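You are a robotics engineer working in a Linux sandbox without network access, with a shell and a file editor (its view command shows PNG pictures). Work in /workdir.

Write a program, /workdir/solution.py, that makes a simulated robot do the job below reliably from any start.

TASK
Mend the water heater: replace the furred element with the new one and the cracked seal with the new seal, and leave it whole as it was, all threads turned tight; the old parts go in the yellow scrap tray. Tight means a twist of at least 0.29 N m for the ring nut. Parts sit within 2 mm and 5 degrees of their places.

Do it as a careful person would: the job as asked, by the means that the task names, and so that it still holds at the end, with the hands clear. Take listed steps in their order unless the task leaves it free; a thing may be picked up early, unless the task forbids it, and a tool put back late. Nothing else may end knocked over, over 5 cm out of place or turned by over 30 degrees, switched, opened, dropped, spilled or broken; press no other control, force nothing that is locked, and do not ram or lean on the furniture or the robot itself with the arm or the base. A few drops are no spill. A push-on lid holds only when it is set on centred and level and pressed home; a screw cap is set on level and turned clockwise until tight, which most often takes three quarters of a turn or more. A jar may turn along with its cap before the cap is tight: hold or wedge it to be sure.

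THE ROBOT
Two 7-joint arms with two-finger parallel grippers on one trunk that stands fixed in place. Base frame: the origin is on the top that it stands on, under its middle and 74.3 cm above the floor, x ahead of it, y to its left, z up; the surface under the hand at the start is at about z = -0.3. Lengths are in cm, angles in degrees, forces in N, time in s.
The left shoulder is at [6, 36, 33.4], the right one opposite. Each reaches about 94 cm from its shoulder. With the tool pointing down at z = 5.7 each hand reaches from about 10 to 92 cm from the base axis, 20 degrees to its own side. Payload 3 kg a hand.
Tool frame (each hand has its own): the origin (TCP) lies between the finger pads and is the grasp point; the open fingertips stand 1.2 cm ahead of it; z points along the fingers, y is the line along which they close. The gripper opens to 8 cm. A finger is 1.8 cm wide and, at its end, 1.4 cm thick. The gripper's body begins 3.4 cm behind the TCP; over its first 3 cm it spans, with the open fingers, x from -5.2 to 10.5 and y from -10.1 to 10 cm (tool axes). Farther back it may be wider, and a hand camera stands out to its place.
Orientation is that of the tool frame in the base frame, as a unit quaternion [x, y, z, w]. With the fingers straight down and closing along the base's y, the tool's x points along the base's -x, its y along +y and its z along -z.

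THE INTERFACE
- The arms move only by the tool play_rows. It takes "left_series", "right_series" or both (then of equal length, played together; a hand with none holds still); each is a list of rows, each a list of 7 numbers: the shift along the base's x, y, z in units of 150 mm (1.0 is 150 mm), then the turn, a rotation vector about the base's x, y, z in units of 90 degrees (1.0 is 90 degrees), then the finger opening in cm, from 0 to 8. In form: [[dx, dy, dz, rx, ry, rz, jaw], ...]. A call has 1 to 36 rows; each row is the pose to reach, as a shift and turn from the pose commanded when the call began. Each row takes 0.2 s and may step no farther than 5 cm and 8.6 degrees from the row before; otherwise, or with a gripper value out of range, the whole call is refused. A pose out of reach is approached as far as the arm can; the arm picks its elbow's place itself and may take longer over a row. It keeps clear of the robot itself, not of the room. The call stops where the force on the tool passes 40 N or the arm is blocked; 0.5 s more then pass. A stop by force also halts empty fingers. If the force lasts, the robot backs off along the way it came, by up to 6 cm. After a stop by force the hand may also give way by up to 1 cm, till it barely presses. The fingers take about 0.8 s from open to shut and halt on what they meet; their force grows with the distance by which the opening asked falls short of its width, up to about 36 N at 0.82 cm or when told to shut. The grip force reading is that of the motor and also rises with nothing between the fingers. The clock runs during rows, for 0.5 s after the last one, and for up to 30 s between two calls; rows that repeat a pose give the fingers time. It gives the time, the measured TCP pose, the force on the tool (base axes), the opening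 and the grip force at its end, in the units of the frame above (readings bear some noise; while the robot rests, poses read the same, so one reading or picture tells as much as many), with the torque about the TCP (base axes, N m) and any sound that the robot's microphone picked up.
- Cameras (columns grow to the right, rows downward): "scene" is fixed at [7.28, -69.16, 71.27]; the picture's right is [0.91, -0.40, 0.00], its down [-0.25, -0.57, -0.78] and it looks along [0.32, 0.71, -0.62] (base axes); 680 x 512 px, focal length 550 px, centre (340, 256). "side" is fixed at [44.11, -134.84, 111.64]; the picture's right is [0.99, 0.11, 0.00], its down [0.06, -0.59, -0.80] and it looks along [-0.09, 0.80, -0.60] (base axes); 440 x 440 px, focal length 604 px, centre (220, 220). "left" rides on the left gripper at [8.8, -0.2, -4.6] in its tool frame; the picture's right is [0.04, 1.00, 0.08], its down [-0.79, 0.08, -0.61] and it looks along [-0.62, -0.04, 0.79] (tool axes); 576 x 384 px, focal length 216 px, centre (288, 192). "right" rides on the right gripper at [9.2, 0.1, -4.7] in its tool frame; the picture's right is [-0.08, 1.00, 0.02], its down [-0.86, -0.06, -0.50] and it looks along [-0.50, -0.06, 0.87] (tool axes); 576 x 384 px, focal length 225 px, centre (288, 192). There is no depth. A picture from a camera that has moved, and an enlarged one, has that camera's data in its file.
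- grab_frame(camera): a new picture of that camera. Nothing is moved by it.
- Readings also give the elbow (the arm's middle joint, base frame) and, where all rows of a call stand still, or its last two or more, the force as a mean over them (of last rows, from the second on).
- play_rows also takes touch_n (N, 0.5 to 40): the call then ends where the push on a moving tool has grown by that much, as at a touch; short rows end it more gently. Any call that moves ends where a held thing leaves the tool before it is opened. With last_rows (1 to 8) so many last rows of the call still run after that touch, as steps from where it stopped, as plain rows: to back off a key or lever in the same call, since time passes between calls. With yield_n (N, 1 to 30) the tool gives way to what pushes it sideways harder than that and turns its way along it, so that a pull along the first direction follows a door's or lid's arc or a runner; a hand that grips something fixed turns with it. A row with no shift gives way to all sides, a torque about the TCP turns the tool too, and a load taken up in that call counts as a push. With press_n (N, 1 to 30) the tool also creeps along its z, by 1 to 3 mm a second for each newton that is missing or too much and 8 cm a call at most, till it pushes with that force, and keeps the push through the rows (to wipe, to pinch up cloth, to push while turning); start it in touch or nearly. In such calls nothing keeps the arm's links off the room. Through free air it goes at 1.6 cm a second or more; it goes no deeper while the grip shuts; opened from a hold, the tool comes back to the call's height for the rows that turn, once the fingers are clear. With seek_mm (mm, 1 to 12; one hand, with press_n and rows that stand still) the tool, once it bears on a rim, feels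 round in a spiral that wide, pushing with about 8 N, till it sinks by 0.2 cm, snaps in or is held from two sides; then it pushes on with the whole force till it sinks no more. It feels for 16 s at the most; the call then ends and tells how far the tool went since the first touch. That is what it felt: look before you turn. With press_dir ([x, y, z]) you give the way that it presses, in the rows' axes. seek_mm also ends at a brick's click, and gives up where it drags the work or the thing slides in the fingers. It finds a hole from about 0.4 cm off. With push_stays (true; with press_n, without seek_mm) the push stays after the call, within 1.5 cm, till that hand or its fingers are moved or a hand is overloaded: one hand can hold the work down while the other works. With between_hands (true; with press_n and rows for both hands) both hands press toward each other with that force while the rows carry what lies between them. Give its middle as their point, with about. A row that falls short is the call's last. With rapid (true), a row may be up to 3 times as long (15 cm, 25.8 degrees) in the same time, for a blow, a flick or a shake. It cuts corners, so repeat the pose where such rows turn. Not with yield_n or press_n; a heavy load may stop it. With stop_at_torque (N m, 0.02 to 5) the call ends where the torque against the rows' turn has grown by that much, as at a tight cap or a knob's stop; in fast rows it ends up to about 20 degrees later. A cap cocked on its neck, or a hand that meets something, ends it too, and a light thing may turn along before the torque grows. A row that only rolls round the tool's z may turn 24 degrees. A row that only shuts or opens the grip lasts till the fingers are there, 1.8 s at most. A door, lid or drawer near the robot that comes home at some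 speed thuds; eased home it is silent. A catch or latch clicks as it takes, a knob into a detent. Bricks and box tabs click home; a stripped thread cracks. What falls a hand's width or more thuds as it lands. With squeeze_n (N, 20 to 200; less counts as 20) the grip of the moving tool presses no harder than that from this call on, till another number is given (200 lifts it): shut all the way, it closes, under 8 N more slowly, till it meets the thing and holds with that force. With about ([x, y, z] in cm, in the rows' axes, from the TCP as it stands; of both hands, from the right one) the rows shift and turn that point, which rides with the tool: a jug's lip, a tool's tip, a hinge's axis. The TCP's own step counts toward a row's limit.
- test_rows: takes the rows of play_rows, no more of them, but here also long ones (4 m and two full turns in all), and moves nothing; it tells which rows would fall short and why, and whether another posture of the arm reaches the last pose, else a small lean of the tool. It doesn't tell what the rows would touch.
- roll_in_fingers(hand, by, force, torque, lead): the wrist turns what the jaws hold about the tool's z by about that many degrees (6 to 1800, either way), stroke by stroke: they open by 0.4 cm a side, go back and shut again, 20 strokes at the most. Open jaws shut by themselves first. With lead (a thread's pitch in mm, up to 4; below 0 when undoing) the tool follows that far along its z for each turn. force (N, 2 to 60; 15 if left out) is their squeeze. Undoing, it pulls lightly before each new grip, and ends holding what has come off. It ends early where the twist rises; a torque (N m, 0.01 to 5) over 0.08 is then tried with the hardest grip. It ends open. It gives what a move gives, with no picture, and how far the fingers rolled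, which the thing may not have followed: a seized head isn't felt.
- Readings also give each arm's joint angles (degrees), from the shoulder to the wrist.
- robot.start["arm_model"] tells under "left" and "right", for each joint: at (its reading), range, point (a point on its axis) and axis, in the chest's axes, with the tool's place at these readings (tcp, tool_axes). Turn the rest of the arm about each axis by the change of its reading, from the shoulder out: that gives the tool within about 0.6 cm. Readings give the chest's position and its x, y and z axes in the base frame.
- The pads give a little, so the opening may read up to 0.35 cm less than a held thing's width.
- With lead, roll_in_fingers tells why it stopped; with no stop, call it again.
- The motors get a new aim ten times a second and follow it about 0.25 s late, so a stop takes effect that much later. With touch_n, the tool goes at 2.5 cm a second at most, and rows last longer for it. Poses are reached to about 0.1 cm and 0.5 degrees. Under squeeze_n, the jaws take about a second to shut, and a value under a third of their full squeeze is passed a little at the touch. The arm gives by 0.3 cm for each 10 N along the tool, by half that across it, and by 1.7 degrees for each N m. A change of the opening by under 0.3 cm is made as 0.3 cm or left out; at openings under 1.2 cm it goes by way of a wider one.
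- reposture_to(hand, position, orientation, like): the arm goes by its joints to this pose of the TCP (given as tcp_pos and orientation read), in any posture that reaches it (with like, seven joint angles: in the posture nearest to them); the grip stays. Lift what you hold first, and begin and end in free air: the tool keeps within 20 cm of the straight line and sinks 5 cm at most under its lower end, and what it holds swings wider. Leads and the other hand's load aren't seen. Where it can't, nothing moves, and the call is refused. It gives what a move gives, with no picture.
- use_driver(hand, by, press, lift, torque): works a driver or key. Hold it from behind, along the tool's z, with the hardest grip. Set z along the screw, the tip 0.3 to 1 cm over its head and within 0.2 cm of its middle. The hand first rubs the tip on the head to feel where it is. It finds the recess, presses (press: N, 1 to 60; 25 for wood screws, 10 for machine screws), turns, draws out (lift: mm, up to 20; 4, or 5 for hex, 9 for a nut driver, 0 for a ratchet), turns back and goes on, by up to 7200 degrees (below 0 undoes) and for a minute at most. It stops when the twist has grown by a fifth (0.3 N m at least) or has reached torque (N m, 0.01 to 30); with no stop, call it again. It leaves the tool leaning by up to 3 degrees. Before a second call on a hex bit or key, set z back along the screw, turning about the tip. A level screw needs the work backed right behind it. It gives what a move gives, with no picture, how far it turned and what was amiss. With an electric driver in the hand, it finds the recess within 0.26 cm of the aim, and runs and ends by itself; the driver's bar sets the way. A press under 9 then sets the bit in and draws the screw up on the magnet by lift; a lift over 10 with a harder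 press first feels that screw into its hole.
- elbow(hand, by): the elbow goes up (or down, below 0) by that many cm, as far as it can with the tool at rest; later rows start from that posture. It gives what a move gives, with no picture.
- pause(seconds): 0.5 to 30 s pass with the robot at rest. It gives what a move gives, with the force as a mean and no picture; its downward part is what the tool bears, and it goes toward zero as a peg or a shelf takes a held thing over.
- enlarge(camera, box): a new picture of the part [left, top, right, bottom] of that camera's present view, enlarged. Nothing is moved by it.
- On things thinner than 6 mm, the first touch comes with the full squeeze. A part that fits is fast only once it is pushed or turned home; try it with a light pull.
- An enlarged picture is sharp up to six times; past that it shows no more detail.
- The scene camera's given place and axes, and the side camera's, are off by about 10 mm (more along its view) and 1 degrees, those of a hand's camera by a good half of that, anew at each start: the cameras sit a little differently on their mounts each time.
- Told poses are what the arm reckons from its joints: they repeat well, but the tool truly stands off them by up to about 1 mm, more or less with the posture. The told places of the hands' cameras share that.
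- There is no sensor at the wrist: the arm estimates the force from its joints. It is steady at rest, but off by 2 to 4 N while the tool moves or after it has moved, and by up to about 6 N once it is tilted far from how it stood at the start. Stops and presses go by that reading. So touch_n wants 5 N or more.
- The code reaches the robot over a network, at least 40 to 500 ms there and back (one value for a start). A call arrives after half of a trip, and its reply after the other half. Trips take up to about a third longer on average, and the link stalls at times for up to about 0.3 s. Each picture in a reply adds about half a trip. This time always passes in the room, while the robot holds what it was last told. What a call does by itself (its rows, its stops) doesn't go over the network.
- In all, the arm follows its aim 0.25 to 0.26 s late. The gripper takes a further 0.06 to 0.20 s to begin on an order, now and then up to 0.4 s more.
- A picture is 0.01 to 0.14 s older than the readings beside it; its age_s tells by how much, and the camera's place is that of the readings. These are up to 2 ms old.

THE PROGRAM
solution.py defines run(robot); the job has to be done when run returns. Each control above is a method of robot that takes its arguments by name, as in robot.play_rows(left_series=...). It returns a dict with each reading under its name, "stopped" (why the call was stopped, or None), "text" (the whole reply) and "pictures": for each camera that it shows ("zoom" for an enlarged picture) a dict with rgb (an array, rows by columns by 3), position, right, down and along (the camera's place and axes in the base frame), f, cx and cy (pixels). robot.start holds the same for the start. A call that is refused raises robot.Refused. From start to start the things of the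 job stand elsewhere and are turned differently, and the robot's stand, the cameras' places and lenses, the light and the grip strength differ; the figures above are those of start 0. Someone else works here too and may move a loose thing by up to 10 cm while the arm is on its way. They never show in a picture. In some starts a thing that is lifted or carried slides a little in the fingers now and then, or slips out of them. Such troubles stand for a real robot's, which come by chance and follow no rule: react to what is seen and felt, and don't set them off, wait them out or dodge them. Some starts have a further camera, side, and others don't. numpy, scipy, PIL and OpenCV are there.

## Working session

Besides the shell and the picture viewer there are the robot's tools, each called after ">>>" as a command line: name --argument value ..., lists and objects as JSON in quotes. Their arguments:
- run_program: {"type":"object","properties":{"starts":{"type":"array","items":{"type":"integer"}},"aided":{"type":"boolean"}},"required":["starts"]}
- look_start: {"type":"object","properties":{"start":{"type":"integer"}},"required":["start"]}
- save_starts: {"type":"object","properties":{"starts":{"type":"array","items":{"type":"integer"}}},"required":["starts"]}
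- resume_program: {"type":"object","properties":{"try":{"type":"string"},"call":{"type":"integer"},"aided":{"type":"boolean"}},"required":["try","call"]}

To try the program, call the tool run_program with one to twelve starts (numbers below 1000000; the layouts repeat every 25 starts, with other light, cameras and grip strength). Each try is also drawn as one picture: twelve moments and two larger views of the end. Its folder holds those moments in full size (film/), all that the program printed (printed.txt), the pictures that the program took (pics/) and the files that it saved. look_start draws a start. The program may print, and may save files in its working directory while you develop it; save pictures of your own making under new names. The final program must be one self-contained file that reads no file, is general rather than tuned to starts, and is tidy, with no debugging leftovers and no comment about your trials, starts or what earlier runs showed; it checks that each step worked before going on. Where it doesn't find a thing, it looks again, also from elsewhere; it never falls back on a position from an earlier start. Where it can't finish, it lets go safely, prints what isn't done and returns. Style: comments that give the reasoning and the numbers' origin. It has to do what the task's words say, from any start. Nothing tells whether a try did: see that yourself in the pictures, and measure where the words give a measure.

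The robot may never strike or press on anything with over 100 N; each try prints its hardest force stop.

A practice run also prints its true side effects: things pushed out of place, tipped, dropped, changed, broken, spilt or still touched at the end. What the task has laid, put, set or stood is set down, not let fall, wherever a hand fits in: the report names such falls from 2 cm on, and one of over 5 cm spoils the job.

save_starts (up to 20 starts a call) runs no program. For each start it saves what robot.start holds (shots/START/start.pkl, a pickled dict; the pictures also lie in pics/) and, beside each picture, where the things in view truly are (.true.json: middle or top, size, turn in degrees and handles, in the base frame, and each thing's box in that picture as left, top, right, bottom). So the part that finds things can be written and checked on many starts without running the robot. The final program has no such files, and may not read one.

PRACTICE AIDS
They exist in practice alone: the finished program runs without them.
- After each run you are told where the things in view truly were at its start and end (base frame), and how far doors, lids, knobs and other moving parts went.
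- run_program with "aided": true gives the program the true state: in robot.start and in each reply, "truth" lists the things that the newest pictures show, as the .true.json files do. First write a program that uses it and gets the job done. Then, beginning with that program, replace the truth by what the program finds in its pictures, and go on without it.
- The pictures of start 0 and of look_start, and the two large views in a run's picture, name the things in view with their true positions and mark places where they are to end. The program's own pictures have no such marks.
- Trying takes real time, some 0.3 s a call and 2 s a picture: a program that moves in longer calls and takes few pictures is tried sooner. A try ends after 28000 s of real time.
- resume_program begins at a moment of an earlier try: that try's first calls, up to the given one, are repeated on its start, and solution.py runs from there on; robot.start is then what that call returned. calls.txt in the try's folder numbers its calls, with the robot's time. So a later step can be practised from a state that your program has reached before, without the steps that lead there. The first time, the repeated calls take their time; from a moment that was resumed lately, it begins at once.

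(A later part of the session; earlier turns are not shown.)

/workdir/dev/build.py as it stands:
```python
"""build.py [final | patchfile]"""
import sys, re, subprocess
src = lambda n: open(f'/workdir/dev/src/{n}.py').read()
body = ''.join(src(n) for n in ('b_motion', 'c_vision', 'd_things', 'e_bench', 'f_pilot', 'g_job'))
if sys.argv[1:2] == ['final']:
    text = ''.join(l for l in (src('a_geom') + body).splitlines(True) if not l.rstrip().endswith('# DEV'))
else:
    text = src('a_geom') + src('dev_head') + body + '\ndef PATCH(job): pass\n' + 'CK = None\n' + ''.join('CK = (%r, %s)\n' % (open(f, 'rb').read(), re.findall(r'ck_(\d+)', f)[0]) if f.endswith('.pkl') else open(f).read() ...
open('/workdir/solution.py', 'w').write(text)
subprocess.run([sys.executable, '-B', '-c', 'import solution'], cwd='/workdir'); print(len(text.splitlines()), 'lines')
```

View /workdir/runs/090_start408/film.png

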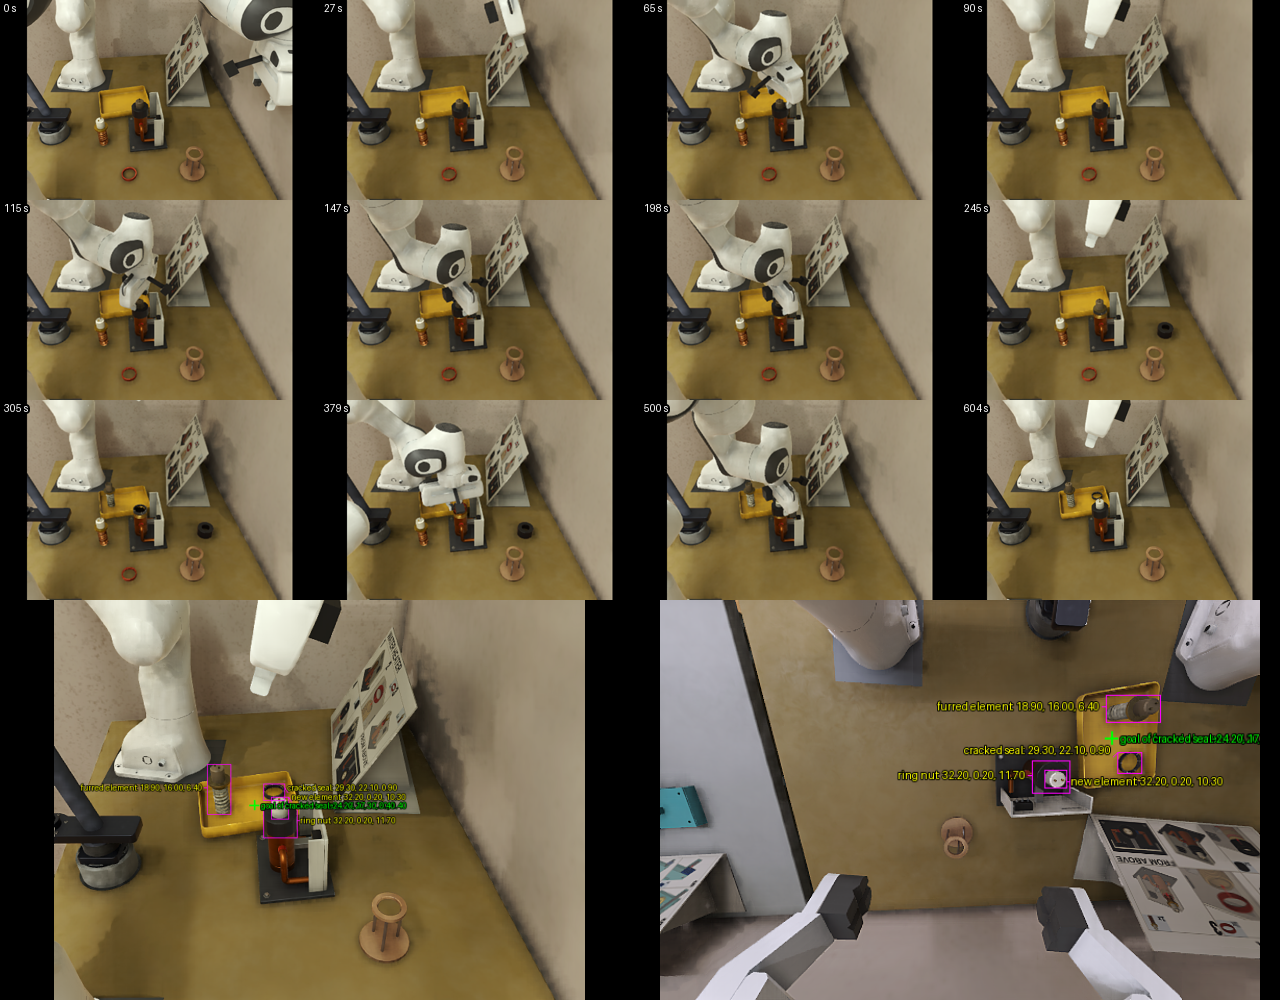

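>>> run_program --starts '[412,413,414,415,416,417,418,419,420,421,422,423]' --aided false

```text
start 412: the program ran to its end; ended at 709 s after 368 calls; force stops 0; side effects: none; picture: runs/091_start412/film.png
truly, at the start (base frame, cm): new seal middle [32.3, -26.8, 0.2], turned 15.0 degrees; new element middle [25.8, -14.3, 5.4], turned -24.0 degrees; ring nut middle [33.6, -1.5, 11.0], turned -91.0 degrees; furred element middle [33.6, -1.5, 9.6], turned -91.0 degrees; yellow scrap tray top [34.5, 16.4, 0.2], turned -85.0 degrees; leaflet middle [57.4, 18.6, 13.9], turned -91.0 degrees; element stand middle [48.4, -12.1, 4.0], turned -144.0 degrees
truly, at the end (base frame, cm): new seal middle [33.6, -1.5, 11.1], turned -6.0 degrees; new element middle [33.5, -1.5, 9.6], turned 88.0 degrees; ring nut middle [33.6, -1.5, 11.0], turned -136.0 degrees; furred element middle [39.8, 16.8, 5.9], turned -64.0 degrees; cracked seal middle [31.6, 20.2, 0.6], turned -65.0 degrees; yellow scrap tray top [34.5, 16.4, 0.2], turned -85.0 degrees
Trying again to fit the new seal: the new seal is not where it was.
The heater is mended, and the old parts are in the tray.

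start 413: the program ran to its end; ended at 660 s after 325 calls; force stops 0; side effects: none; picture: runs/091_start413/film.png
truly, at the start (base frame, cm): new seal middle [19.1, -13.6, 0.2], turned 47.0 degrees; new element middle [17.9, -28.8, 5.9], turned -162.0 degrees; ring nut middle [33.4, -4.8, 12.0], turned -85.0 degrees; furred element middle [33.4, -4.8, 10.4], turned -85.0 degrees; yellow scrap tray top [21.8, 18.1, 0.1], turned -94.0 degrees; leaflet middle [52.2, 19.8, 14.0], turned -81.0 degrees; element stand middle [39.1, -21.1, 4.4], turned -3.0 degrees; yellow scrap tray middle [21.8, 18.1, 1.3], turned -94.0 degrees
truly, at the end (base frame, cm): new seal middle [33.4, -4.7, 12.0], turned 110.0 degrees; new element middle [33.4, -4.7, 10.4], turned -86.0 degrees; ring nut middle [33.4, -4.8, 11.9], turned 109.0 degrees; furred element middle [16.5, 14.2, 6.3], turned -34.0 degrees; cracked seal middle [26.8, 19.8, 0.6], turned 26.0 degrees; yellow scrap tray top [21.8, 18.1, 0.1], turned -94.0 degrees
The heater is mended, and the old parts are in the tray.

start 414: the program ran to its end; ended at 587 s after 293 calls; force stops 0; side effects: none; picture: runs/091_start414/film.png
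truly, at the start (base frame, cm): new seal middle [31.1, -23.4, 0.4], turned -143.0 degrees; new element middle [48.7, -11.5, 6.0], turned -179.0 degrees; ring nut middle [35.0, -7.0, 12.0], turned -95.0 degrees; furred element middle [35.0, -7.0, 10.5], turned -95.0 degrees; yellow scrap tray top [35.3, 17.0, 0.3], turned -90.0 degrees; leaflet middle [60.7, 22.6, 14.2], turned -97.0 degrees; yellow scrap tray middle [35.3, 17.0, 1.4], turned -90.0 degrees; element stand middle [42.1, -32.0, 4.5], turned -75.0 degrees
truly, at the end (base frame, cm): new element middle [35.0, -6.9, 10.5], turned -95.0 degrees; ring nut middle [35.0, -7.0, 11.9], turned 83.0 degrees; furred element middle [30.5, 19.3, 6.4], turned -49.0 degrees; cracked seal middle [40.4, 17.3, 0.8], turned -70.0 degrees; yellow scrap tray top [35.3, 17.0, 0.3], turned -90.0 degrees
The heater is mended, and the old parts are in the tray.

start 415: the program ran to its end; ended at 676 s after 302 calls; force stops 0; side effects: none; picture: runs/091_start415/film.png
truly, at the start (base frame, cm): new seal middle [23.2, 8.3, -0.4], turned 57.0 degrees; new element middle [55.6, -23.3, 5.0], turned 136.0 degrees; ring nut middle [36.1, 0.6, 10.8], turned -94.0 degrees; furred element middle [36.1, 0.6, 9.3], turned -94.0 degrees; yellow scrap tray top [30.9, 22.6, -0.5], turned -94.0 degrees; leaflet middle [58.7, 29.0, 11.5], turned -91.0 degrees; yellow scrap tray middle [30.9, 22.6, 0.5], turned -94.0 degrees; element stand middle [39.8, -17.2, 3.6], turned -120.0 degrees
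truly, at the end (base frame, cm): new seal middle [36.1, 0.6, 10.9], turned 75.0 degrees; new element middle [36.1, 0.7, 9.3], turned -94.0 degrees; ring nut middle [36.1, 0.6, 10.8], turned -40.0 degrees; furred element middle [26.5, 24.8, 5.4], turned -54.0 degrees; cracked seal middle [36.2, 24.1, 0.0], turned -13.0 degrees; yellow scrap tray top [31.0, 22.7, -0.5], turned -94.0 degrees
The heater is mended, and the old parts are in the tray.

start 416: the program ran to its end; ended at 631 s after 305 calls; force stops 0; side effects: none; picture: runs/091_start416/film.png
truly, at the start (base frame, cm): new seal middle [27.9, -8.4, -0.1], turned 64.0 degrees; new element middle [47.1, -15.1, 5.5], turned -144.0 degrees; ring nut middle [35.9, 0.0, 11.4], turned -96.0 degrees; furred element middle [35.9, 0.0, 9.9], turned -96.0 degrees; yellow scrap tray top [34.2, 18.4, -0.2], turned -93.0 degrees; leaflet middle [63.3, 22.2, 12.5], turned -99.0 degrees; yellow scrap tray middle [34.2, 18.4, 0.8], turned -93.0 degrees; element stand middle [34.7, -22.2, 4.0], turned -54.0 degrees
truly, at the end (base frame, cm): new seal middle [36.0, 0.0, 11.4], turned 115.0 degrees; new element middle [35.9, 0.0, 9.9], turned -98.0 degrees; ring nut middle [35.9, 0.0, 11.3], turned 139.0 degrees; furred element middle [34.7, 23.0, 5.8], turned -72.0 degrees; cracked seal middle [34.2, 13.6, 0.3], turned -112.0 degrees; yellow scrap tray top [34.2, 18.4, -0.2], turned -93.0 degrees
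The heater is mended, and the old parts are in the tray.

start 417: the program ran to its end; ended at 614 s after 292 calls; force stops 1, the hardest at 59 N; side effects: none; picture: runs/091_start417/film.png
truly, at the start (base frame, cm): new seal middle [19.9, -12.7, 0.0], turned 46.0 degrees; new element middle [47.8, -14.9, 5.6], turned -89.0 degrees; ring nut middle [30.3, -1.7, 11.7], turned -96.0 degrees; furred element middle [30.3, -1.7, 10.2], turned -96.0 degrees; yellow scrap tray top [28.2, 17.0, -0.1], turned -84.0 degrees; leaflet middle [56.3, 31.3, 12.5], turned -99.0 degrees; element stand middle [39.3, -20.8, 4.1], turned -102.0 degrees; yellow scrap tray middle [28.2, 17.0, 1.1], turned -84.0 degrees
truly, at the end (base frame, cm): new seal middle [30.4, -1.7, 11.7], turned 116.0 degrees; new element middle [30.3, -1.8, 10.2], turned -97.0 degrees; ring nut middle [30.3, -1.7, 11.6], turned 150.0 degrees; furred element middle [22.8, 16.4, 6.1], turned -64.0 degrees; cracked seal middle [33.8, 21.6, 0.4], turned -4.0 degrees; yellow scrap tray top [28.2, 17.0, -0.1], turned -84.0 degrees
Trying again to put the cracked seal in the tray: the cracked seal does not come free.
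The heater is mended, and the old parts are in the tray.

start 418: the program ran to its end; ended at 717 s after 348 calls; force stops 0; side effects: none; picture: runs/091_start418/film.png
truly, at the start (base frame, cm): new seal middle [17.6, -18.4, -0.1], turned 79.0 degrees; new element middle [47.5, 2.7, 5.5], turned -148.0 degrees; ring nut middle [36.1, 7.1, 11.5], turned -83.0 degrees; furred element middle [36.1, 7.1, 10.0], turned -83.0 degrees; yellow scrap tray top [30.0, 28.2, -0.2], turned -91.0 degrees; leaflet middle [60.4, 35.0, 13.3], turned -84.0 degrees; yellow scrap tray middle [30.0, 28.2, 1.0], turned -91.0 degrees; element stand middle [45.2, -8.5, 4.0], turned -126.0 degrees
truly, at the end (base frame, cm): new seal middle [36.2, 7.1, 11.6], turned -152.0 degrees; new element middle [36.2, 7.1, 10.0], turned -84.0 degrees; ring nut middle [36.1, 7.1, 11.5], turned -93.0 degrees; furred element middle [24.8, 28.1, 5.9], turned -51.0 degrees; cracked seal middle [35.7, 30.3, 0.3], turned -51.0 degrees; yellow scrap tray top [30.0, 28.2, -0.2], turned -91.0 degrees
The heater is mended, and the old parts are in the tray.

start 419: the program ran to its end; ended at 878 s after 478 calls; force stops 0; side effects: none; picture: runs/091_start419/film.png
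truly, at the start (base frame, cm): new seal middle [16.1, -20.5, -0.1], turned 161.0 degrees; new element middle [43.6, -19.6, 1.7], turned -141.0 degrees; ring nut middle [26.8, -9.5, 11.9], turned -95.0 degrees; furred element middle [26.8, -9.5, 10.4], turned -95.0 degrees; yellow scrap tray top [24.5, 19.4, -0.2], turned -111.0 degrees; leaflet middle [50.9, 24.4, 12.9], turned -94.0 degrees; element stand middle [27.1, -30.6, 4.2], turned -18.0 degrees
truly, at the end (base frame, cm): new seal middle [26.8, -9.6, 12.0], turned -105.0 degrees; new element middle [26.8, -9.5, 10.4], turned -94.0 degrees; ring nut middle [26.8, -9.5, 11.9], turned 121.0 degrees; furred element middle [30.6, 19.4, 6.1], turned -10.0 degrees; cracked seal middle [19.3, 19.4, 0.3], turned -109.0 degrees; yellow scrap tray top [24.5, 19.4, -0.2], turned -111.0 degrees
Trying again to fit the new seal: a pose was out of reach.
Trying again to fit the new seal: a pose was out of reach.
Trying again to fit the new seal: a pose was out of reach.
Trying again to fit the new seal: a pose was out of reach.
Trying again to fit the new seal: a pose was out of reach.
Trying again to fit the new seal: a pose was out of reach.
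Trying again to fit the new seal: a pose was out of reach.
Trying again to fit the new seal: a pose was out of reach.
Trying again to fit the new seal: a pose was out of reach.
Trying again to fit the new seal: a pose was out of reach.
Trying again to fit the new seal: a pose was out of reach.
The heater is mended, and the old parts are in the tray.

start 420: the program ran to its end; ended at 625 s after 312 calls; force stops 0; side effects: none; picture: runs/091_start420/film.png
truly, at the start (base frame, cm): new seal middle [25.2, -1.9, 0.3], turned -100.0 degrees; new element middle [24.7, -22.1, 5.5], turned -125.0 degrees; ring nut middle [32.4, 0.1, 11.0], turned -90.0 degrees; furred element middle [32.4, 0.1, 9.6], turned -90.0 degrees; yellow scrap tray top [27.3, 19.0, 0.2], turned -92.0 degrees; leaflet middle [58.5, 28.8, 13.8], turned -88.0 degrees; element stand middle [45.5, -7.7, 4.1], turned -82.0 degrees
truly, at the end (base frame, cm): new seal middle [32.4, 0.1, 11.1], turned 179.0 degrees; new element middle [32.4, 0.1, 9.6], turned -91.0 degrees; ring nut middle [32.4, 0.1, 11.0], turned -72.0 degrees; furred element middle [21.8, 19.1, 5.9], turned -52.0 degrees; cracked seal middle [33.3, 18.8, 0.7], turned -53.0 degrees; yellow scrap tray top [27.3, 19.0, 0.2], turned -92.0 degrees
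The heater is mended, and the old parts are in the tray.

start 421: the program ran to its end; ended at 696 s after 338 calls; force stops 0; side effects: none; picture: runs/091_start421/film.png
truly, at the start (base frame, cm): new seal middle [16.7, 4.2, 0.4], turned 32.0 degrees; new element middle [30.6, 12.1, 6.9], turned 15.0 degrees; ring nut middle [32.6, 4.9, 12.2], turned -94.0 degrees; furred element middle [32.6, 4.9, 10.6], turned -94.0 degrees; yellow scrap tray top [23.9, 27.5, 0.3], turned -102.0 degrees; leaflet middle [57.5, 22.8, 13.6], turned -99.0 degrees; element stand middle [41.2, -14.7, 4.6], turned -117.0 degrees
truly, at the end (base frame, cm): new seal middle [32.7, 4.9, 12.2], turned 8.0 degrees; new element middle [32.6, 4.9, 10.6], turned -93.0 degrees; ring nut middle [32.6, 4.9, 12.1], turned -92.0 degrees; furred element middle [29.3, 28.3, 6.5], turned -62.0 degrees; cracked seal middle [21.6, 29.9, 0.8], turned -62.0 degrees; yellow scrap tray top [23.9, 27.5, 0.3], turned -102.0 degrees
Trying again to fit the new seal: the new seal is not where it was.
The heater is mended, and the old parts are in the tray.

start 422: the program ran to its end; ended at 674 s after 308 calls; force stops 0; side effects: none; picture: runs/091_start422/film.png
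truly, at the start (base frame, cm): new seal middle [51.4, -7.0, -0.5], turned -24.0 degrees; new element middle [23.9, -11.5, 5.4], turned 127.0 degrees; ring nut middle [34.5, -1.8, 11.6], turned -84.0 degrees; furred element middle [34.5, -1.8, 10.0], turned -84.0 degrees; yellow scrap tray top [21.0, 16.1, -0.6], turned -101.0 degrees; leaflet middle [55.5, 26.6, 13.3], turned -76.0 degrees; element stand middle [33.5, -18.9, 3.8], turned -139.0 degrees
truly, at the end (base frame, cm): new seal middle [34.5, -1.8, 11.6], turned -141.0 degrees; new element middle [34.5, -1.8, 10.0], turned 96.0 degrees; ring nut middle [34.5, -1.8, 11.5], turned -139.0 degrees; furred element middle [16.0, 15.0, 5.8], turned -20.0 degrees; cracked seal middle [26.4, 19.1, -0.1], turned 0.0 degrees; yellow scrap tray top [21.0, 16.1, -0.6], turned -101.0 degrees
The heater is mended, and the old parts are in the tray.

start 423: the program ran to its end; ended at 902 s after 496 calls; force stops 0; side effects: none; picture: runs/091_start423/film.png
truly, at the start (base frame, cm): new seal middle [28.5, 12.6, -0.4], turned 151.0 degrees; new element middle [52.7, -19.5, 4.7], turned -79.0 degrees; ring nut middle [34.6, 6.5, 10.2], turned -95.0 degrees; furred element middle [34.6, 6.5, 8.8], turned -95.0 degrees; yellow scrap tray top [33.1, 30.1, -0.4], turned -102.0 degrees; leaflet middle [59.8, 28.1, 13.4], turned -94.0 degrees; yellow scrap tray middle [33.1, 30.1, 0.6], turned -102.0 degrees
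truly, at the end (base frame, cm): new seal middle [34.6, 6.5, 10.2], turned 41.0 degrees; new element middle [34.6, 6.5, 8.8], turned -94.0 degrees; ring nut middle [34.6, 6.5, 10.1], turned 166.0 degrees; furred element middle [28.2, 30.8, 5.1], turned -82.0 degrees; cracked seal middle [35.2, 25.1, 0.0], turned 159.0 degrees; yellow scrap tray top [33.1, 30.1, -0.4], turned -102.0 degrees
Trying again to put the cracked seal in the tray: stopped in row 18 (right hand): the held thing left the tool.
Trying again to fit the new seal: the new seal caught on something on the way down.
Trying again to fit the new seal: the new seal caught on something on the way down.
Trying again to fit the new seal: stopped in row 9 (left hand): the held thing left the tool.
Trying again to fit the new seal: the new seal is not where it was.
Trying again to fit the new element: stopped in row 6 (right hand): the held thing left the tool.
The heater is mended, and the old parts are in the tray.
```

```bash
cd /workdir && python3 dev/build.py && sed -n 155,330p runs/091_start419/calls.txt | awk '{printf "%s:%s:%s ", $1, $2, substr($4,1,4)}' | cut -c1-2600
```

```text
1849 lines
155:317.7:play 156:319.3:play 157:321.1:play 158:322.1:play 159:322.2:enla 160:324.0:play 161:324.1:enla 162:326.5:play 163:327.9:play 164:329.7:play 165:329.7:enla 166:332.1:test 167:337.1:play 168:339.2:play 169:339.3:grab 170:340.3:play 171:340.4:enla 172:341.9:play 173:344.3:play 174:346.5:play 175:347.9:play 176:349.9:play 177:349.9:enla 178:350.1:test 179:355.1:play 180:356.9:play 181:358.3:repo 182:358.4:grab 183:358.6:test 184:361.8:play 185:361.9:grab 186:362.1:test 187:367.0:play 188:369.0:play 189:370.6:repo 190:370.7:grab 191:370.9:test 192:374.1:play 193:374.2:grab 194:381.3:play 195:386.3:play 196:387.8:play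 197:389.1:repo 198:392.3:play 199:395.5:play 200:395.6:test 201:400.6:play 202:402.8:play 203:402.9:enla 204:403.0:test 205:407.0:play 206:407.1:enla 207:407.4:test 208:412.4:play 209:413.8:play 210:413.9:enla 211:414.2:test 212:417.7:play 213:417.8:enla 214:418.2:test 215:422.4:play 216:422.4:enla 217:422.9:test 218:426.9:play 219:426.9:enla 220:427.4:test 221:430.6:play 222:430.7:enla 223:432.4:repo 224:432.9:test 225:437.8:play 226:440.8:play 227:442.4:play 228:443.4:play 229:443.4:enla 230:444.9:play 231:445.0:enla 232:447.5:play 233:449.1:play 234:450.8:play 235:450.9:enla 236:452.2:test 237:457.2:play 238:462.0:play 239:462.9:play 240:463.0:enla 241:464.5:play 242:466.9:play 243:469.1:play 244:470.5:play 245:472.4:play 246:472.5:enla 247:474.8:play 248:477.4:paus 249:478.7:play 250:479.7:play 251:480.5:play 252:483.1:paus 253:484.4:play 254:485.4:play 255:486.2:play 256:488.8:paus 257:490.3:play 258:491.3:play 259:492.2:play 260:494.8:paus 261:496.2:play 262:497.2:play 263:498.1:play 264:500.7:paus 265:502.1:play 266:503.0:play 267:503.8:play 268:506.4:paus 269:507.7:play 270:508.7:play 271:509.8:play 272:512.4:paus 273:513.6:play 274:514.6:play 275:515.4:play 276:518.0:paus 277:519.1:play 278:520.1:play 279:520.9:play 280:523.5:paus 281:524.6:play 282:525.6:play 283:526.4:play 284:529.0:paus 285:530.1:play 286:531.1:play 287:531.9:play 288:534.5:paus 289:535.7:play 290:536.6:play 291:539.1:play 292:540.4:repo 293:545.8:play 294:547.0:repo 295:550.2:play 296:553.4:play 297:553.5:test 298:556.7:play 299:556.8:grab 300:556.9:test 301:560.1:play 302:560.2:grab 303:563.9:test 304:568.9:play 305:570.0:play 306:571.2:play 307:572.2:play 308:572.3:enla 309:573.7:play 310:573.8:enla 311:576.3:play 312:577.7:play 313:579.2:play 314:579.3:enla 315:579.8:test 316:584.8:play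 317:587.4:play 318:588.4:play 319:588.4:enla 320:589.7:play 321:589.8:enla 322:590.9:play 323:593.5:play 324:595.0:play 325:597.0:play 326:597.1:enla 327:597.3:test 328:6
```

>>> run_program --starts '[419,417,423]' --aided true

```text
start 419: the program ran to its end; ended at 672 s after 348 calls; force stops 1, the hardest at 68 N; side effects: none; picture: runs/092_start419/film.png
truly, at the start (base frame, cm): new seal middle [16.1, -20.5, -0.1], turned 161.0 degrees; new element middle [43.6, -19.6, 1.7], turned -141.0 degrees; ring nut middle [26.8, -9.5, 11.9], turned -95.0 degrees; furred element middle [26.8, -9.5, 10.4], turned -95.0 degrees; yellow scrap tray top [24.5, 19.4, -0.2], turned -111.0 degrees; leaflet middle [50.9, 24.4, 12.9], turned -94.0 degrees; element stand middle [27.1, -30.6, 4.2], turned -18.0 degrees
truly, at the end (base frame, cm): new seal middle [26.8, -9.5, 12.0], turned 77.0 degrees; new element middle [26.8, -9.5, 10.4], turned -93.0 degrees; ring nut middle [26.8, -9.5, 11.9], turned -143.0 degrees; furred element middle [30.6, 19.4, 6.1], turned -10.0 degrees; cracked seal middle [19.3, 19.3, 0.3], turned -110.0 degrees; yellow scrap tray top [24.5, 19.4, -0.2], turned -111.0 degrees
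The heater is mended, and the old parts are in the tray.
[672 66] end elbow (39.09, 329.4) press None

start 417: the program ran to its end; ended at 601 s after 290 calls; force stops 0; side effects: none; picture: runs/092_start417/film.png
truly, at the start (base frame, cm): new seal middle [19.9, -12.7, 0.0], turned 46.0 degrees; new element middle [47.8, -14.9, 5.6], turned -89.0 degrees; ring nut middle [30.3, -1.7, 11.7], turned -96.0 degrees; furred element middle [30.3, -1.7, 10.2], turned -96.0 degrees; yellow scrap tray top [28.2, 17.0, -0.1], turned -84.0 degrees; leaflet middle [56.3, 31.3, 12.5], turned -99.0 degrees; element stand middle [39.3, -20.8, 4.1], turned -102.0 degrees; yellow scrap tray middle [28.2, 17.0, 1.1], turned -84.0 degrees
truly, at the end (base frame, cm): new seal middle [30.3, -1.7, 11.7], turned 120.0 degrees; new element middle [30.3, -1.7, 10.2], turned -96.0 degrees; ring nut middle [30.3, -1.7, 11.6], turned 156.0 degrees; furred element middle [22.7, 16.3, 6.1], turned -65.0 degrees; cracked seal middle [33.8, 21.5, 0.4], turned -5.0 degrees; yellow scrap tray top [28.2, 17.0, -0.1], turned -84.0 degrees
The heater is mended, and the old parts are in the tray.
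[601 45] end elbow (37.83, 28.0) press None

start 423: the program ran to its end; ended at 915 s after 484 calls; force stops 0; side effects: none; picture: runs/092_start423/film.png
truly, at the start (base frame, cm): new seal middle [28.5, 12.6, -0.4], turned 151.0 degrees; new element middle [52.7, -19.5, 4.7], turned -79.0 degrees; ring nut middle [34.6, 6.5, 10.2], turned -95.0 degrees; furred element middle [34.6, 6.5, 8.8], turned -95.0 degrees; yellow scrap tray top [33.1, 30.1, -0.4], turned -102.0 degrees; leaflet middle [59.8, 28.1, 13.4], turned -94.0 degrees; yellow scrap tray middle [33.1, 30.1, 0.6], turned -102.0 degrees
truly, at the end (base frame, cm): new seal middle [34.6, 6.5, 10.2], turned 45.0 degrees; new element middle [34.6, 6.5, 8.8], turned -94.0 degrees; ring nut middle [34.6, 6.5, 10.1], turned -177.0 degrees; furred element middle [28.2, 30.8, 5.1], turned -81.0 degrees; cracked seal middle [38.6, 28.7, 0.0], turned -62.0 degrees; yellow scrap tray top [33.1, 30.1, -0.4], turned -101.0 degrees
Trying again to fit the new seal: the new seal caught on something on the way down.
Trying again to fit the new seal: stopped in row 16 (right hand): the held thing left the tool.
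Trying again to screw the ring nut on tight: stopped in row 19 (right hand): the held thing left the tool.
The heater is mended, and the old parts are in the tray.
[916 81] end elbow (40.5, 464.6) press None
```

```bash
cd /workdir && grep -n "\] the force\|0.35\] the force\|0.45\] the force" runs/092_start419/log.txt | cut -c1-150; grep -n "reply\['stopped'\] or ''" dev/src/dev_head.py | cut -c200-420; cat > solution.py <<'EOF'
def run(robot):
    s = robot.start
    print({k: s[k] for k in s if k.startswith(('left', 'right')) and ('tcp' in k or 'joint' in k or 'orient' in k or 'elbow' in k)})
    print(s['arm_model']['left']['range'])
    z = 38 - s['left_tcp_pos'][2]
    rows = [[0, 0, z / 15 * (k + 1) / 6, 0, 0, 0, 1.7] for k in range(6)]
    print(robot.test_rows(left_series=rows)['text'][:600])
    r = robot.play_rows(left_series=rows)
    print(r['text'][:900])
EOF
```

```text
38:[110 30]       r [26.88, -9.49, 13.88] F [1.0, 0.2, -2.0] T 0.0 gap 6.07 38.9 [  51  -12    1  168    1   25 -156] [8] the force on the tool   
39:[127 30]       r [26.81, -9.53, 14.08] F [1.3, -1.1, -2.3] T 0.12 gap 5.99 38.2 [  52  -13   -1  168    0   25 -155] [8] the force on the tool   
40:[145 30]       r [26.86, -9.51, 14.29] F [1.3, -1.3, -3.0] T 0.03 gap 6.14 38.9 [  54  -13   -3  168   -1   26 -154] [8] the force on the tool   
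41:[162 30]       r [26.85, -9.51, 14.48] F [0.7, -0.2, -1.5] T -0.01 gap 6.1 39.1 [  55  -14   -4  168   -2   26 -154] [8] the force on the tool   
52:[204 31]       r [53.9, -9.53, 2.72] F [0.4, 0.0, -1.1] T 0.08 gap 5.99 38.1 [ 37  32  -7 126  10  22 -99] [6.0] the force on the tool   
73:[254 37]       r [30.58, 19.56, 10.8] F [1.3, 0.2, -2.3] T -0.11 gap 2.89 39.1 [ 38  39  38 105 -49  63 -38] [6.0] the force on the tool   
92:[304 45]       r [21.1, 20.78, 1.52] F [2.1, -1.2, -1.4] T 0.04 gap 0.44 39.3 [ 59  39  15 116 -19  27 -42] [6.0] the force on the tool   
125:[400 56]       l [27.09, -11.74, 13.17] F [-2.7, 1.8, -0.1] T 0.06 gap 0.41 39.1 [  42   16   23  133  -10   34 -101] [6.0] the force on the tool 
145:[457 62]       r [47.87, -27.62, 10.38] F [0.5, -1.3, -1.0] T 0.22 gap 2.85 38.8 [-97  86  65 144 -27  39 -95] [6.0] the force on the tool   
169:[508 64]       r [26.84, -9.52, 14.98] F [2.2, 1.0, -3.4] T 0.03 gap 2.89 39.1 [ 24 -17  32 167  18  29  -7] [6.0] the force on the tool   
193:[554 65]       r [26.88, -9.48, 14.61] F [4.0, 5.9, -13.4] T -0.04 gap 5.99 37.6 [ 18 -16  39 166  21  29 -48] [6.0] the force on the tool   
 list(options.values()), (reply['stopped'] or '').split('): ')[-1][:22], odd or '', np.round(np.array(rows[-1][:3]) * 15, 2) if STATE['all'] else '')
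```

>>> resume_program --try "091_start419" --call 246 --aided true

```text
start 419: the program crashed; ended at 473 s after 2 calls; force stops 0; side effects: none; picture: runs/093_start419/film.png
truly, at the start (base frame, cm): new seal middle [16.1, -20.5, -0.1], turned 161.0 degrees; new element middle [43.6, -19.6, 1.7], turned -141.0 degrees; ring nut middle [26.8, -9.5, 11.9], turned -95.0 degrees; furred element middle [26.8, -9.5, 10.4], turned -95.0 degrees; yellow scrap tray top [24.5, 19.4, -0.2], turned -111.0 degrees; leaflet middle [50.9, 24.4, 12.9], turned -94.0 degrees; element stand middle [27.1, -30.6, 4.2], turned -18.0 degrees
truly, at the end (base frame, cm): new seal middle [41.9, -33.6, -0.1], turned -172.0 degrees; new element middle [43.6, -19.6, 1.7], turned -141.0 degrees; ring nut middle [53.8, -9.6, 1.1], turned 110.0 degrees; furred element middle [30.6, 19.4, 6.1], turned -10.0 degrees; yellow scrap tray top [24.5, 19.4, -0.2], turned -111.0 degrees; element stand middle [27.1, -30.6, 4.2], turned -18.0 degrees
{'left_tcp_pos': [43.87, -32.51, 6.18], 'left_orientation': [0.498, 0.867, 0.0, 0.003], 'left_joint angles': [57.7, 65.2, 6.2, 55.5, -6.7, 59.3, 4.0], 'left_elbow': [22.41, 8.4, 39.2], 'right_tcp_pos': [46.03, -36.0, 83.42], 'right_orientation': [0.001, 0.819, 0.0, 0.574], 'right_joint angles': [0.3, -44.0, -0.2, 114.9, -0.5, 39.0, 0.4], 'right_elbow': [-10.0, -36.09, 61.92]}
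[[-164.0, 164.0], [-99.0, 99.0], [-164.0, 164.0], [6.0, 174.0], [-164.0, 164.0], [-33.0, 179.0], [-209.0, 119.0]]
left hand would fall short: row 5, 6 (row 5: the arm is stretched; short by 0.5 cm and 0.0 degrees; no clear posture reaches the last pose from here; it does with the tool turned by [-8.0, -29.0, 0.0] degrees about the base axes)
Traceback (most recent call last):
  File "solution.py", line 8, in run
    r = robot.play_rows(left_series=rows)
Refused: row 1 steps farther than a row can; nothing moved
```

```bash
cd /workdir && awk '$2>545 && $2<557' runs/092_start419/calls.txt | tr '\n' ';'; sed -n 186,195p runs/092_start419/log.txt | cut -c1-150; cat runs/078_start319/solution.py | head; cat > solution.py <<'EOF'
import re
def run(robot):
    rows = [[0, 0, -1.4 / 15 * min(k + 1, 12) / 12, 0, 0, 0, 0] for k in range(13)]
    r = robot.play_rows(right_series=rows, touch_n=6, squeeze_n=20)
    print(r['right_tcp_pos'], r['right_force'], r['right_finger_force'], r['stopped'])
EOF
```

```text
299 545.1 s play_rows;300 550.1 s play_rows;301 551.1 s play_rows;302 553.6 s play_rows;303 555.9 s play_rows;[543 65]   saw#65 ring nut  [26.89 -9.57 20.87] lean 0.1 yaw -124.8 s 1.065 [0.92] ERR [-0.    0.04 -0.06] tilt 0 dyaw -17.8
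[543 65]    in hand [ 0.01  0.02 -0.04] [0.1 0.1 0. ]
[544 65]   saw#66 ring nut  [26.81 -9.59 18.45] lean 0.1 yaw -124.1 s 1.065 [0.91] ERR [ 0.11  0.11 -0.08] tilt 0 dyaw -17.1
[544 65]    in hand [-0.   -0.03  0.03] [ 0. -0.  0.]
[550 65]       r [26.88, -9.51, 15.81] F [2.0, -0.8, -2.7] T -0.05 gap 5.99 38.7 [ 19 -19  38 166  22  32 -49] [6.0]   
[551 65]       r [26.87, -9.52, 15.59] F [1.1, -0.3, -2.7] T -0.09 gap 5.99 38.7 [ 19 -19  38 166  22  32 -49] [6.0]   
[551 65]    lower False 0.06
[554 65]       r [26.88, -9.48, 14.61] F [4.0, 5.9, -13.4] T -0.04 gap 5.99 37.6 [ 18 -16  39 166  21  29 -48] [6.0] the force on the tool   
[554 65]    lower True -0.32
[571 65]       r [26.95, -9.52, 14.64] F [5.3, 0.9, -0.6] T 0.01 gap 5.96 38.9 [  3 -22  58 165  37  32  40] [0.35]   
def run(robot):
    print(robot.start['stopped'])
```

>>> resume_program --try "076_start319" --call 297 --aided true

```text
start 319: the program ran to its end; ended at 571 s after 1 calls; force stops 0; side effects: wj ht nut is still touched; picture: runs/094_start319/film.png
truly, at the start (base frame, cm): new seal middle [16.1, -20.5, -0.1], turned 161.0 degrees; new element middle [43.6, -19.6, 1.7], turned -141.0 degrees; ring nut middle [26.8, -9.5, 11.9], turned -95.0 degrees; furred element middle [26.8, -9.5, 10.4], turned -95.0 degrees; yellow scrap tray top [24.5, 19.4, -0.2], turned -111.0 degrees; leaflet middle [50.9, 24.4, 12.9], turned -94.0 degrees; element stand middle [27.1, -30.6, 4.2], turned -18.0 degrees
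truly, at the end (base frame, cm): new seal middle [26.9, -9.5, 12.0], turned 98.0 degrees; new element middle [26.8, -9.5, 10.4], turned -93.0 degrees; ring nut middle [26.8, -9.5, 12.8], turned 165.0 degrees; furred element middle [30.5, 19.5, 6.1], turned -10.0 degrees; cracked seal middle [19.0, 19.2, 0.3], turned -111.0 degrees; yellow scrap tray top [24.5, 19.4, -0.2], turned -111.0 degrees; element stand middle [27.1, -30.6, 4.2], turned -18.0 degrees; yellow scrap tray middle [24.5, 19.4, 0.9], turned -111.0 degrees; leaflet middle [50.9, 24.4, 12.9], turned -94.0 degrees
[26.87, -9.59, 14.61] [-0.2, 0.7, -0.9] 17.1 stopped in row 10 (right hand): the force on the tool changed by as much as was asked; the commanded pose now lies on the row's line, as far along as the tool got
```

```bash
cd /workdir && ls dev dev/src && python3 dev/build.py final && cmp solution.py dev/final_v2.py; wc -l solution.py; grep -n "def use" -A32 dev/src/f_pilot.py; grep -n "^import\|^from" dev/src/*.py
```

```text
dev:
base.py
build.py
cal.pkl
cal.py
collect.py
data.py
dims.py
drop.py
ed.py
ends.py
exp_land.py
exp_seal.py
exp_yaw.py
final_v1.py
final_v2.py
lab.py
lab2.py
mont.py
off.py
pic_at.py
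src
stub.sh

dev/src:
a_geom.py
b_motion.py
c_vision.py
d_things.py
dev_head.py
dev_tail.py
e_bench.py
f_pilot.py
g_job.py
stub_job.py
stub_known.py
1767 lines
1767 solution.py
29:    def use(self, arm):
30-        """Makes an arm the working one. The other points ahead, above the working wrist's highest reach."""
31-        for other in self.arms:
32-            if other is not arm and not other.parked:
33-                other.rise(max(0, SKY - other.pose[2, 3]), pace=4)
34-                other.straighten()
35-                other.move(self.ready_pose(other), pace=4)
36-                other.straighten()
37-                other.move(pointing_down(other.shoulder + (40, 0, 50), tilt=-70), pace=4)
38-                other.parked = True
39-        if arm.parked:
40-            arm.parked = False
41-            arm.move(self.ready_pose(arm), pace=4)
42-        self.arm = arm
43-
44-    @staticmethod
45-    def ready_pose(arm):
46-        """Straight ahead of the shoulder, so that the elbow stays in line as it folds back to park."""
47-        return pointing_down((arm.shoulder[0] + 44, 0.9 * arm.shoulder[1], SKY))
48-
49-    def obstacles(self, arm, without=None):
50-        """The bench, all on it, and the shoulders: the working one swings about, the idle one lies across."""
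51-        shoulders = [(Solid.drum(13, -12, 12) if other is arm else Solid.box((-7, -12.5, -12), (7, 12.5, 27)))
52-                     .at(shift(other.shoulder)) for other in self.arms]
53-        return [Solid([Z], [self.bench.level]), SIDE_WALL] + self.bench.solids_but(self.load, without) + shoulders
54-
55-    def crowding(self, part, choice, margin, forearm, solids):
56-        """What it costs to work so near to things; infinite where the hand would come within a margin of one."""
57-        arm, tool = choice.arm, choice.tool
58-        middle = carry(choice.place, part.middle * Z)
59-        hand, fingers = carry(tool, arm.body_points), carry(tool, arm.finger_points(part.opening))
60-        groups = [np.r_[hand, hand[::2] + HOVER * Z], fingers, fingers + 0.7 * Z, forearm,
61-                  np.linspace(place_of(tool @ arm.mount) + CLOSE * Z, middle + Z, 30),
dev/src/a_geom.py:12:import contextlib
dev/src/a_geom.py:13:import functools
dev/src/a_geom.py:14:import heapq
dev/src/a_geom.py:15:import itertools
dev/src/a_geom.py:16:from collections import namedtuple
dev/src/a_geom.py:18:import cv2
dev/src/a_geom.py:19:import numpy as np
dev/src/a_geom.py:20:from scipy.sparse.csgraph import dijkstra
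dev/src/a_geom.py:21:from scipy.spatial.transform import Rotation
dev/src/dev_head.py:1:import pickle, sys, time, traceback
```

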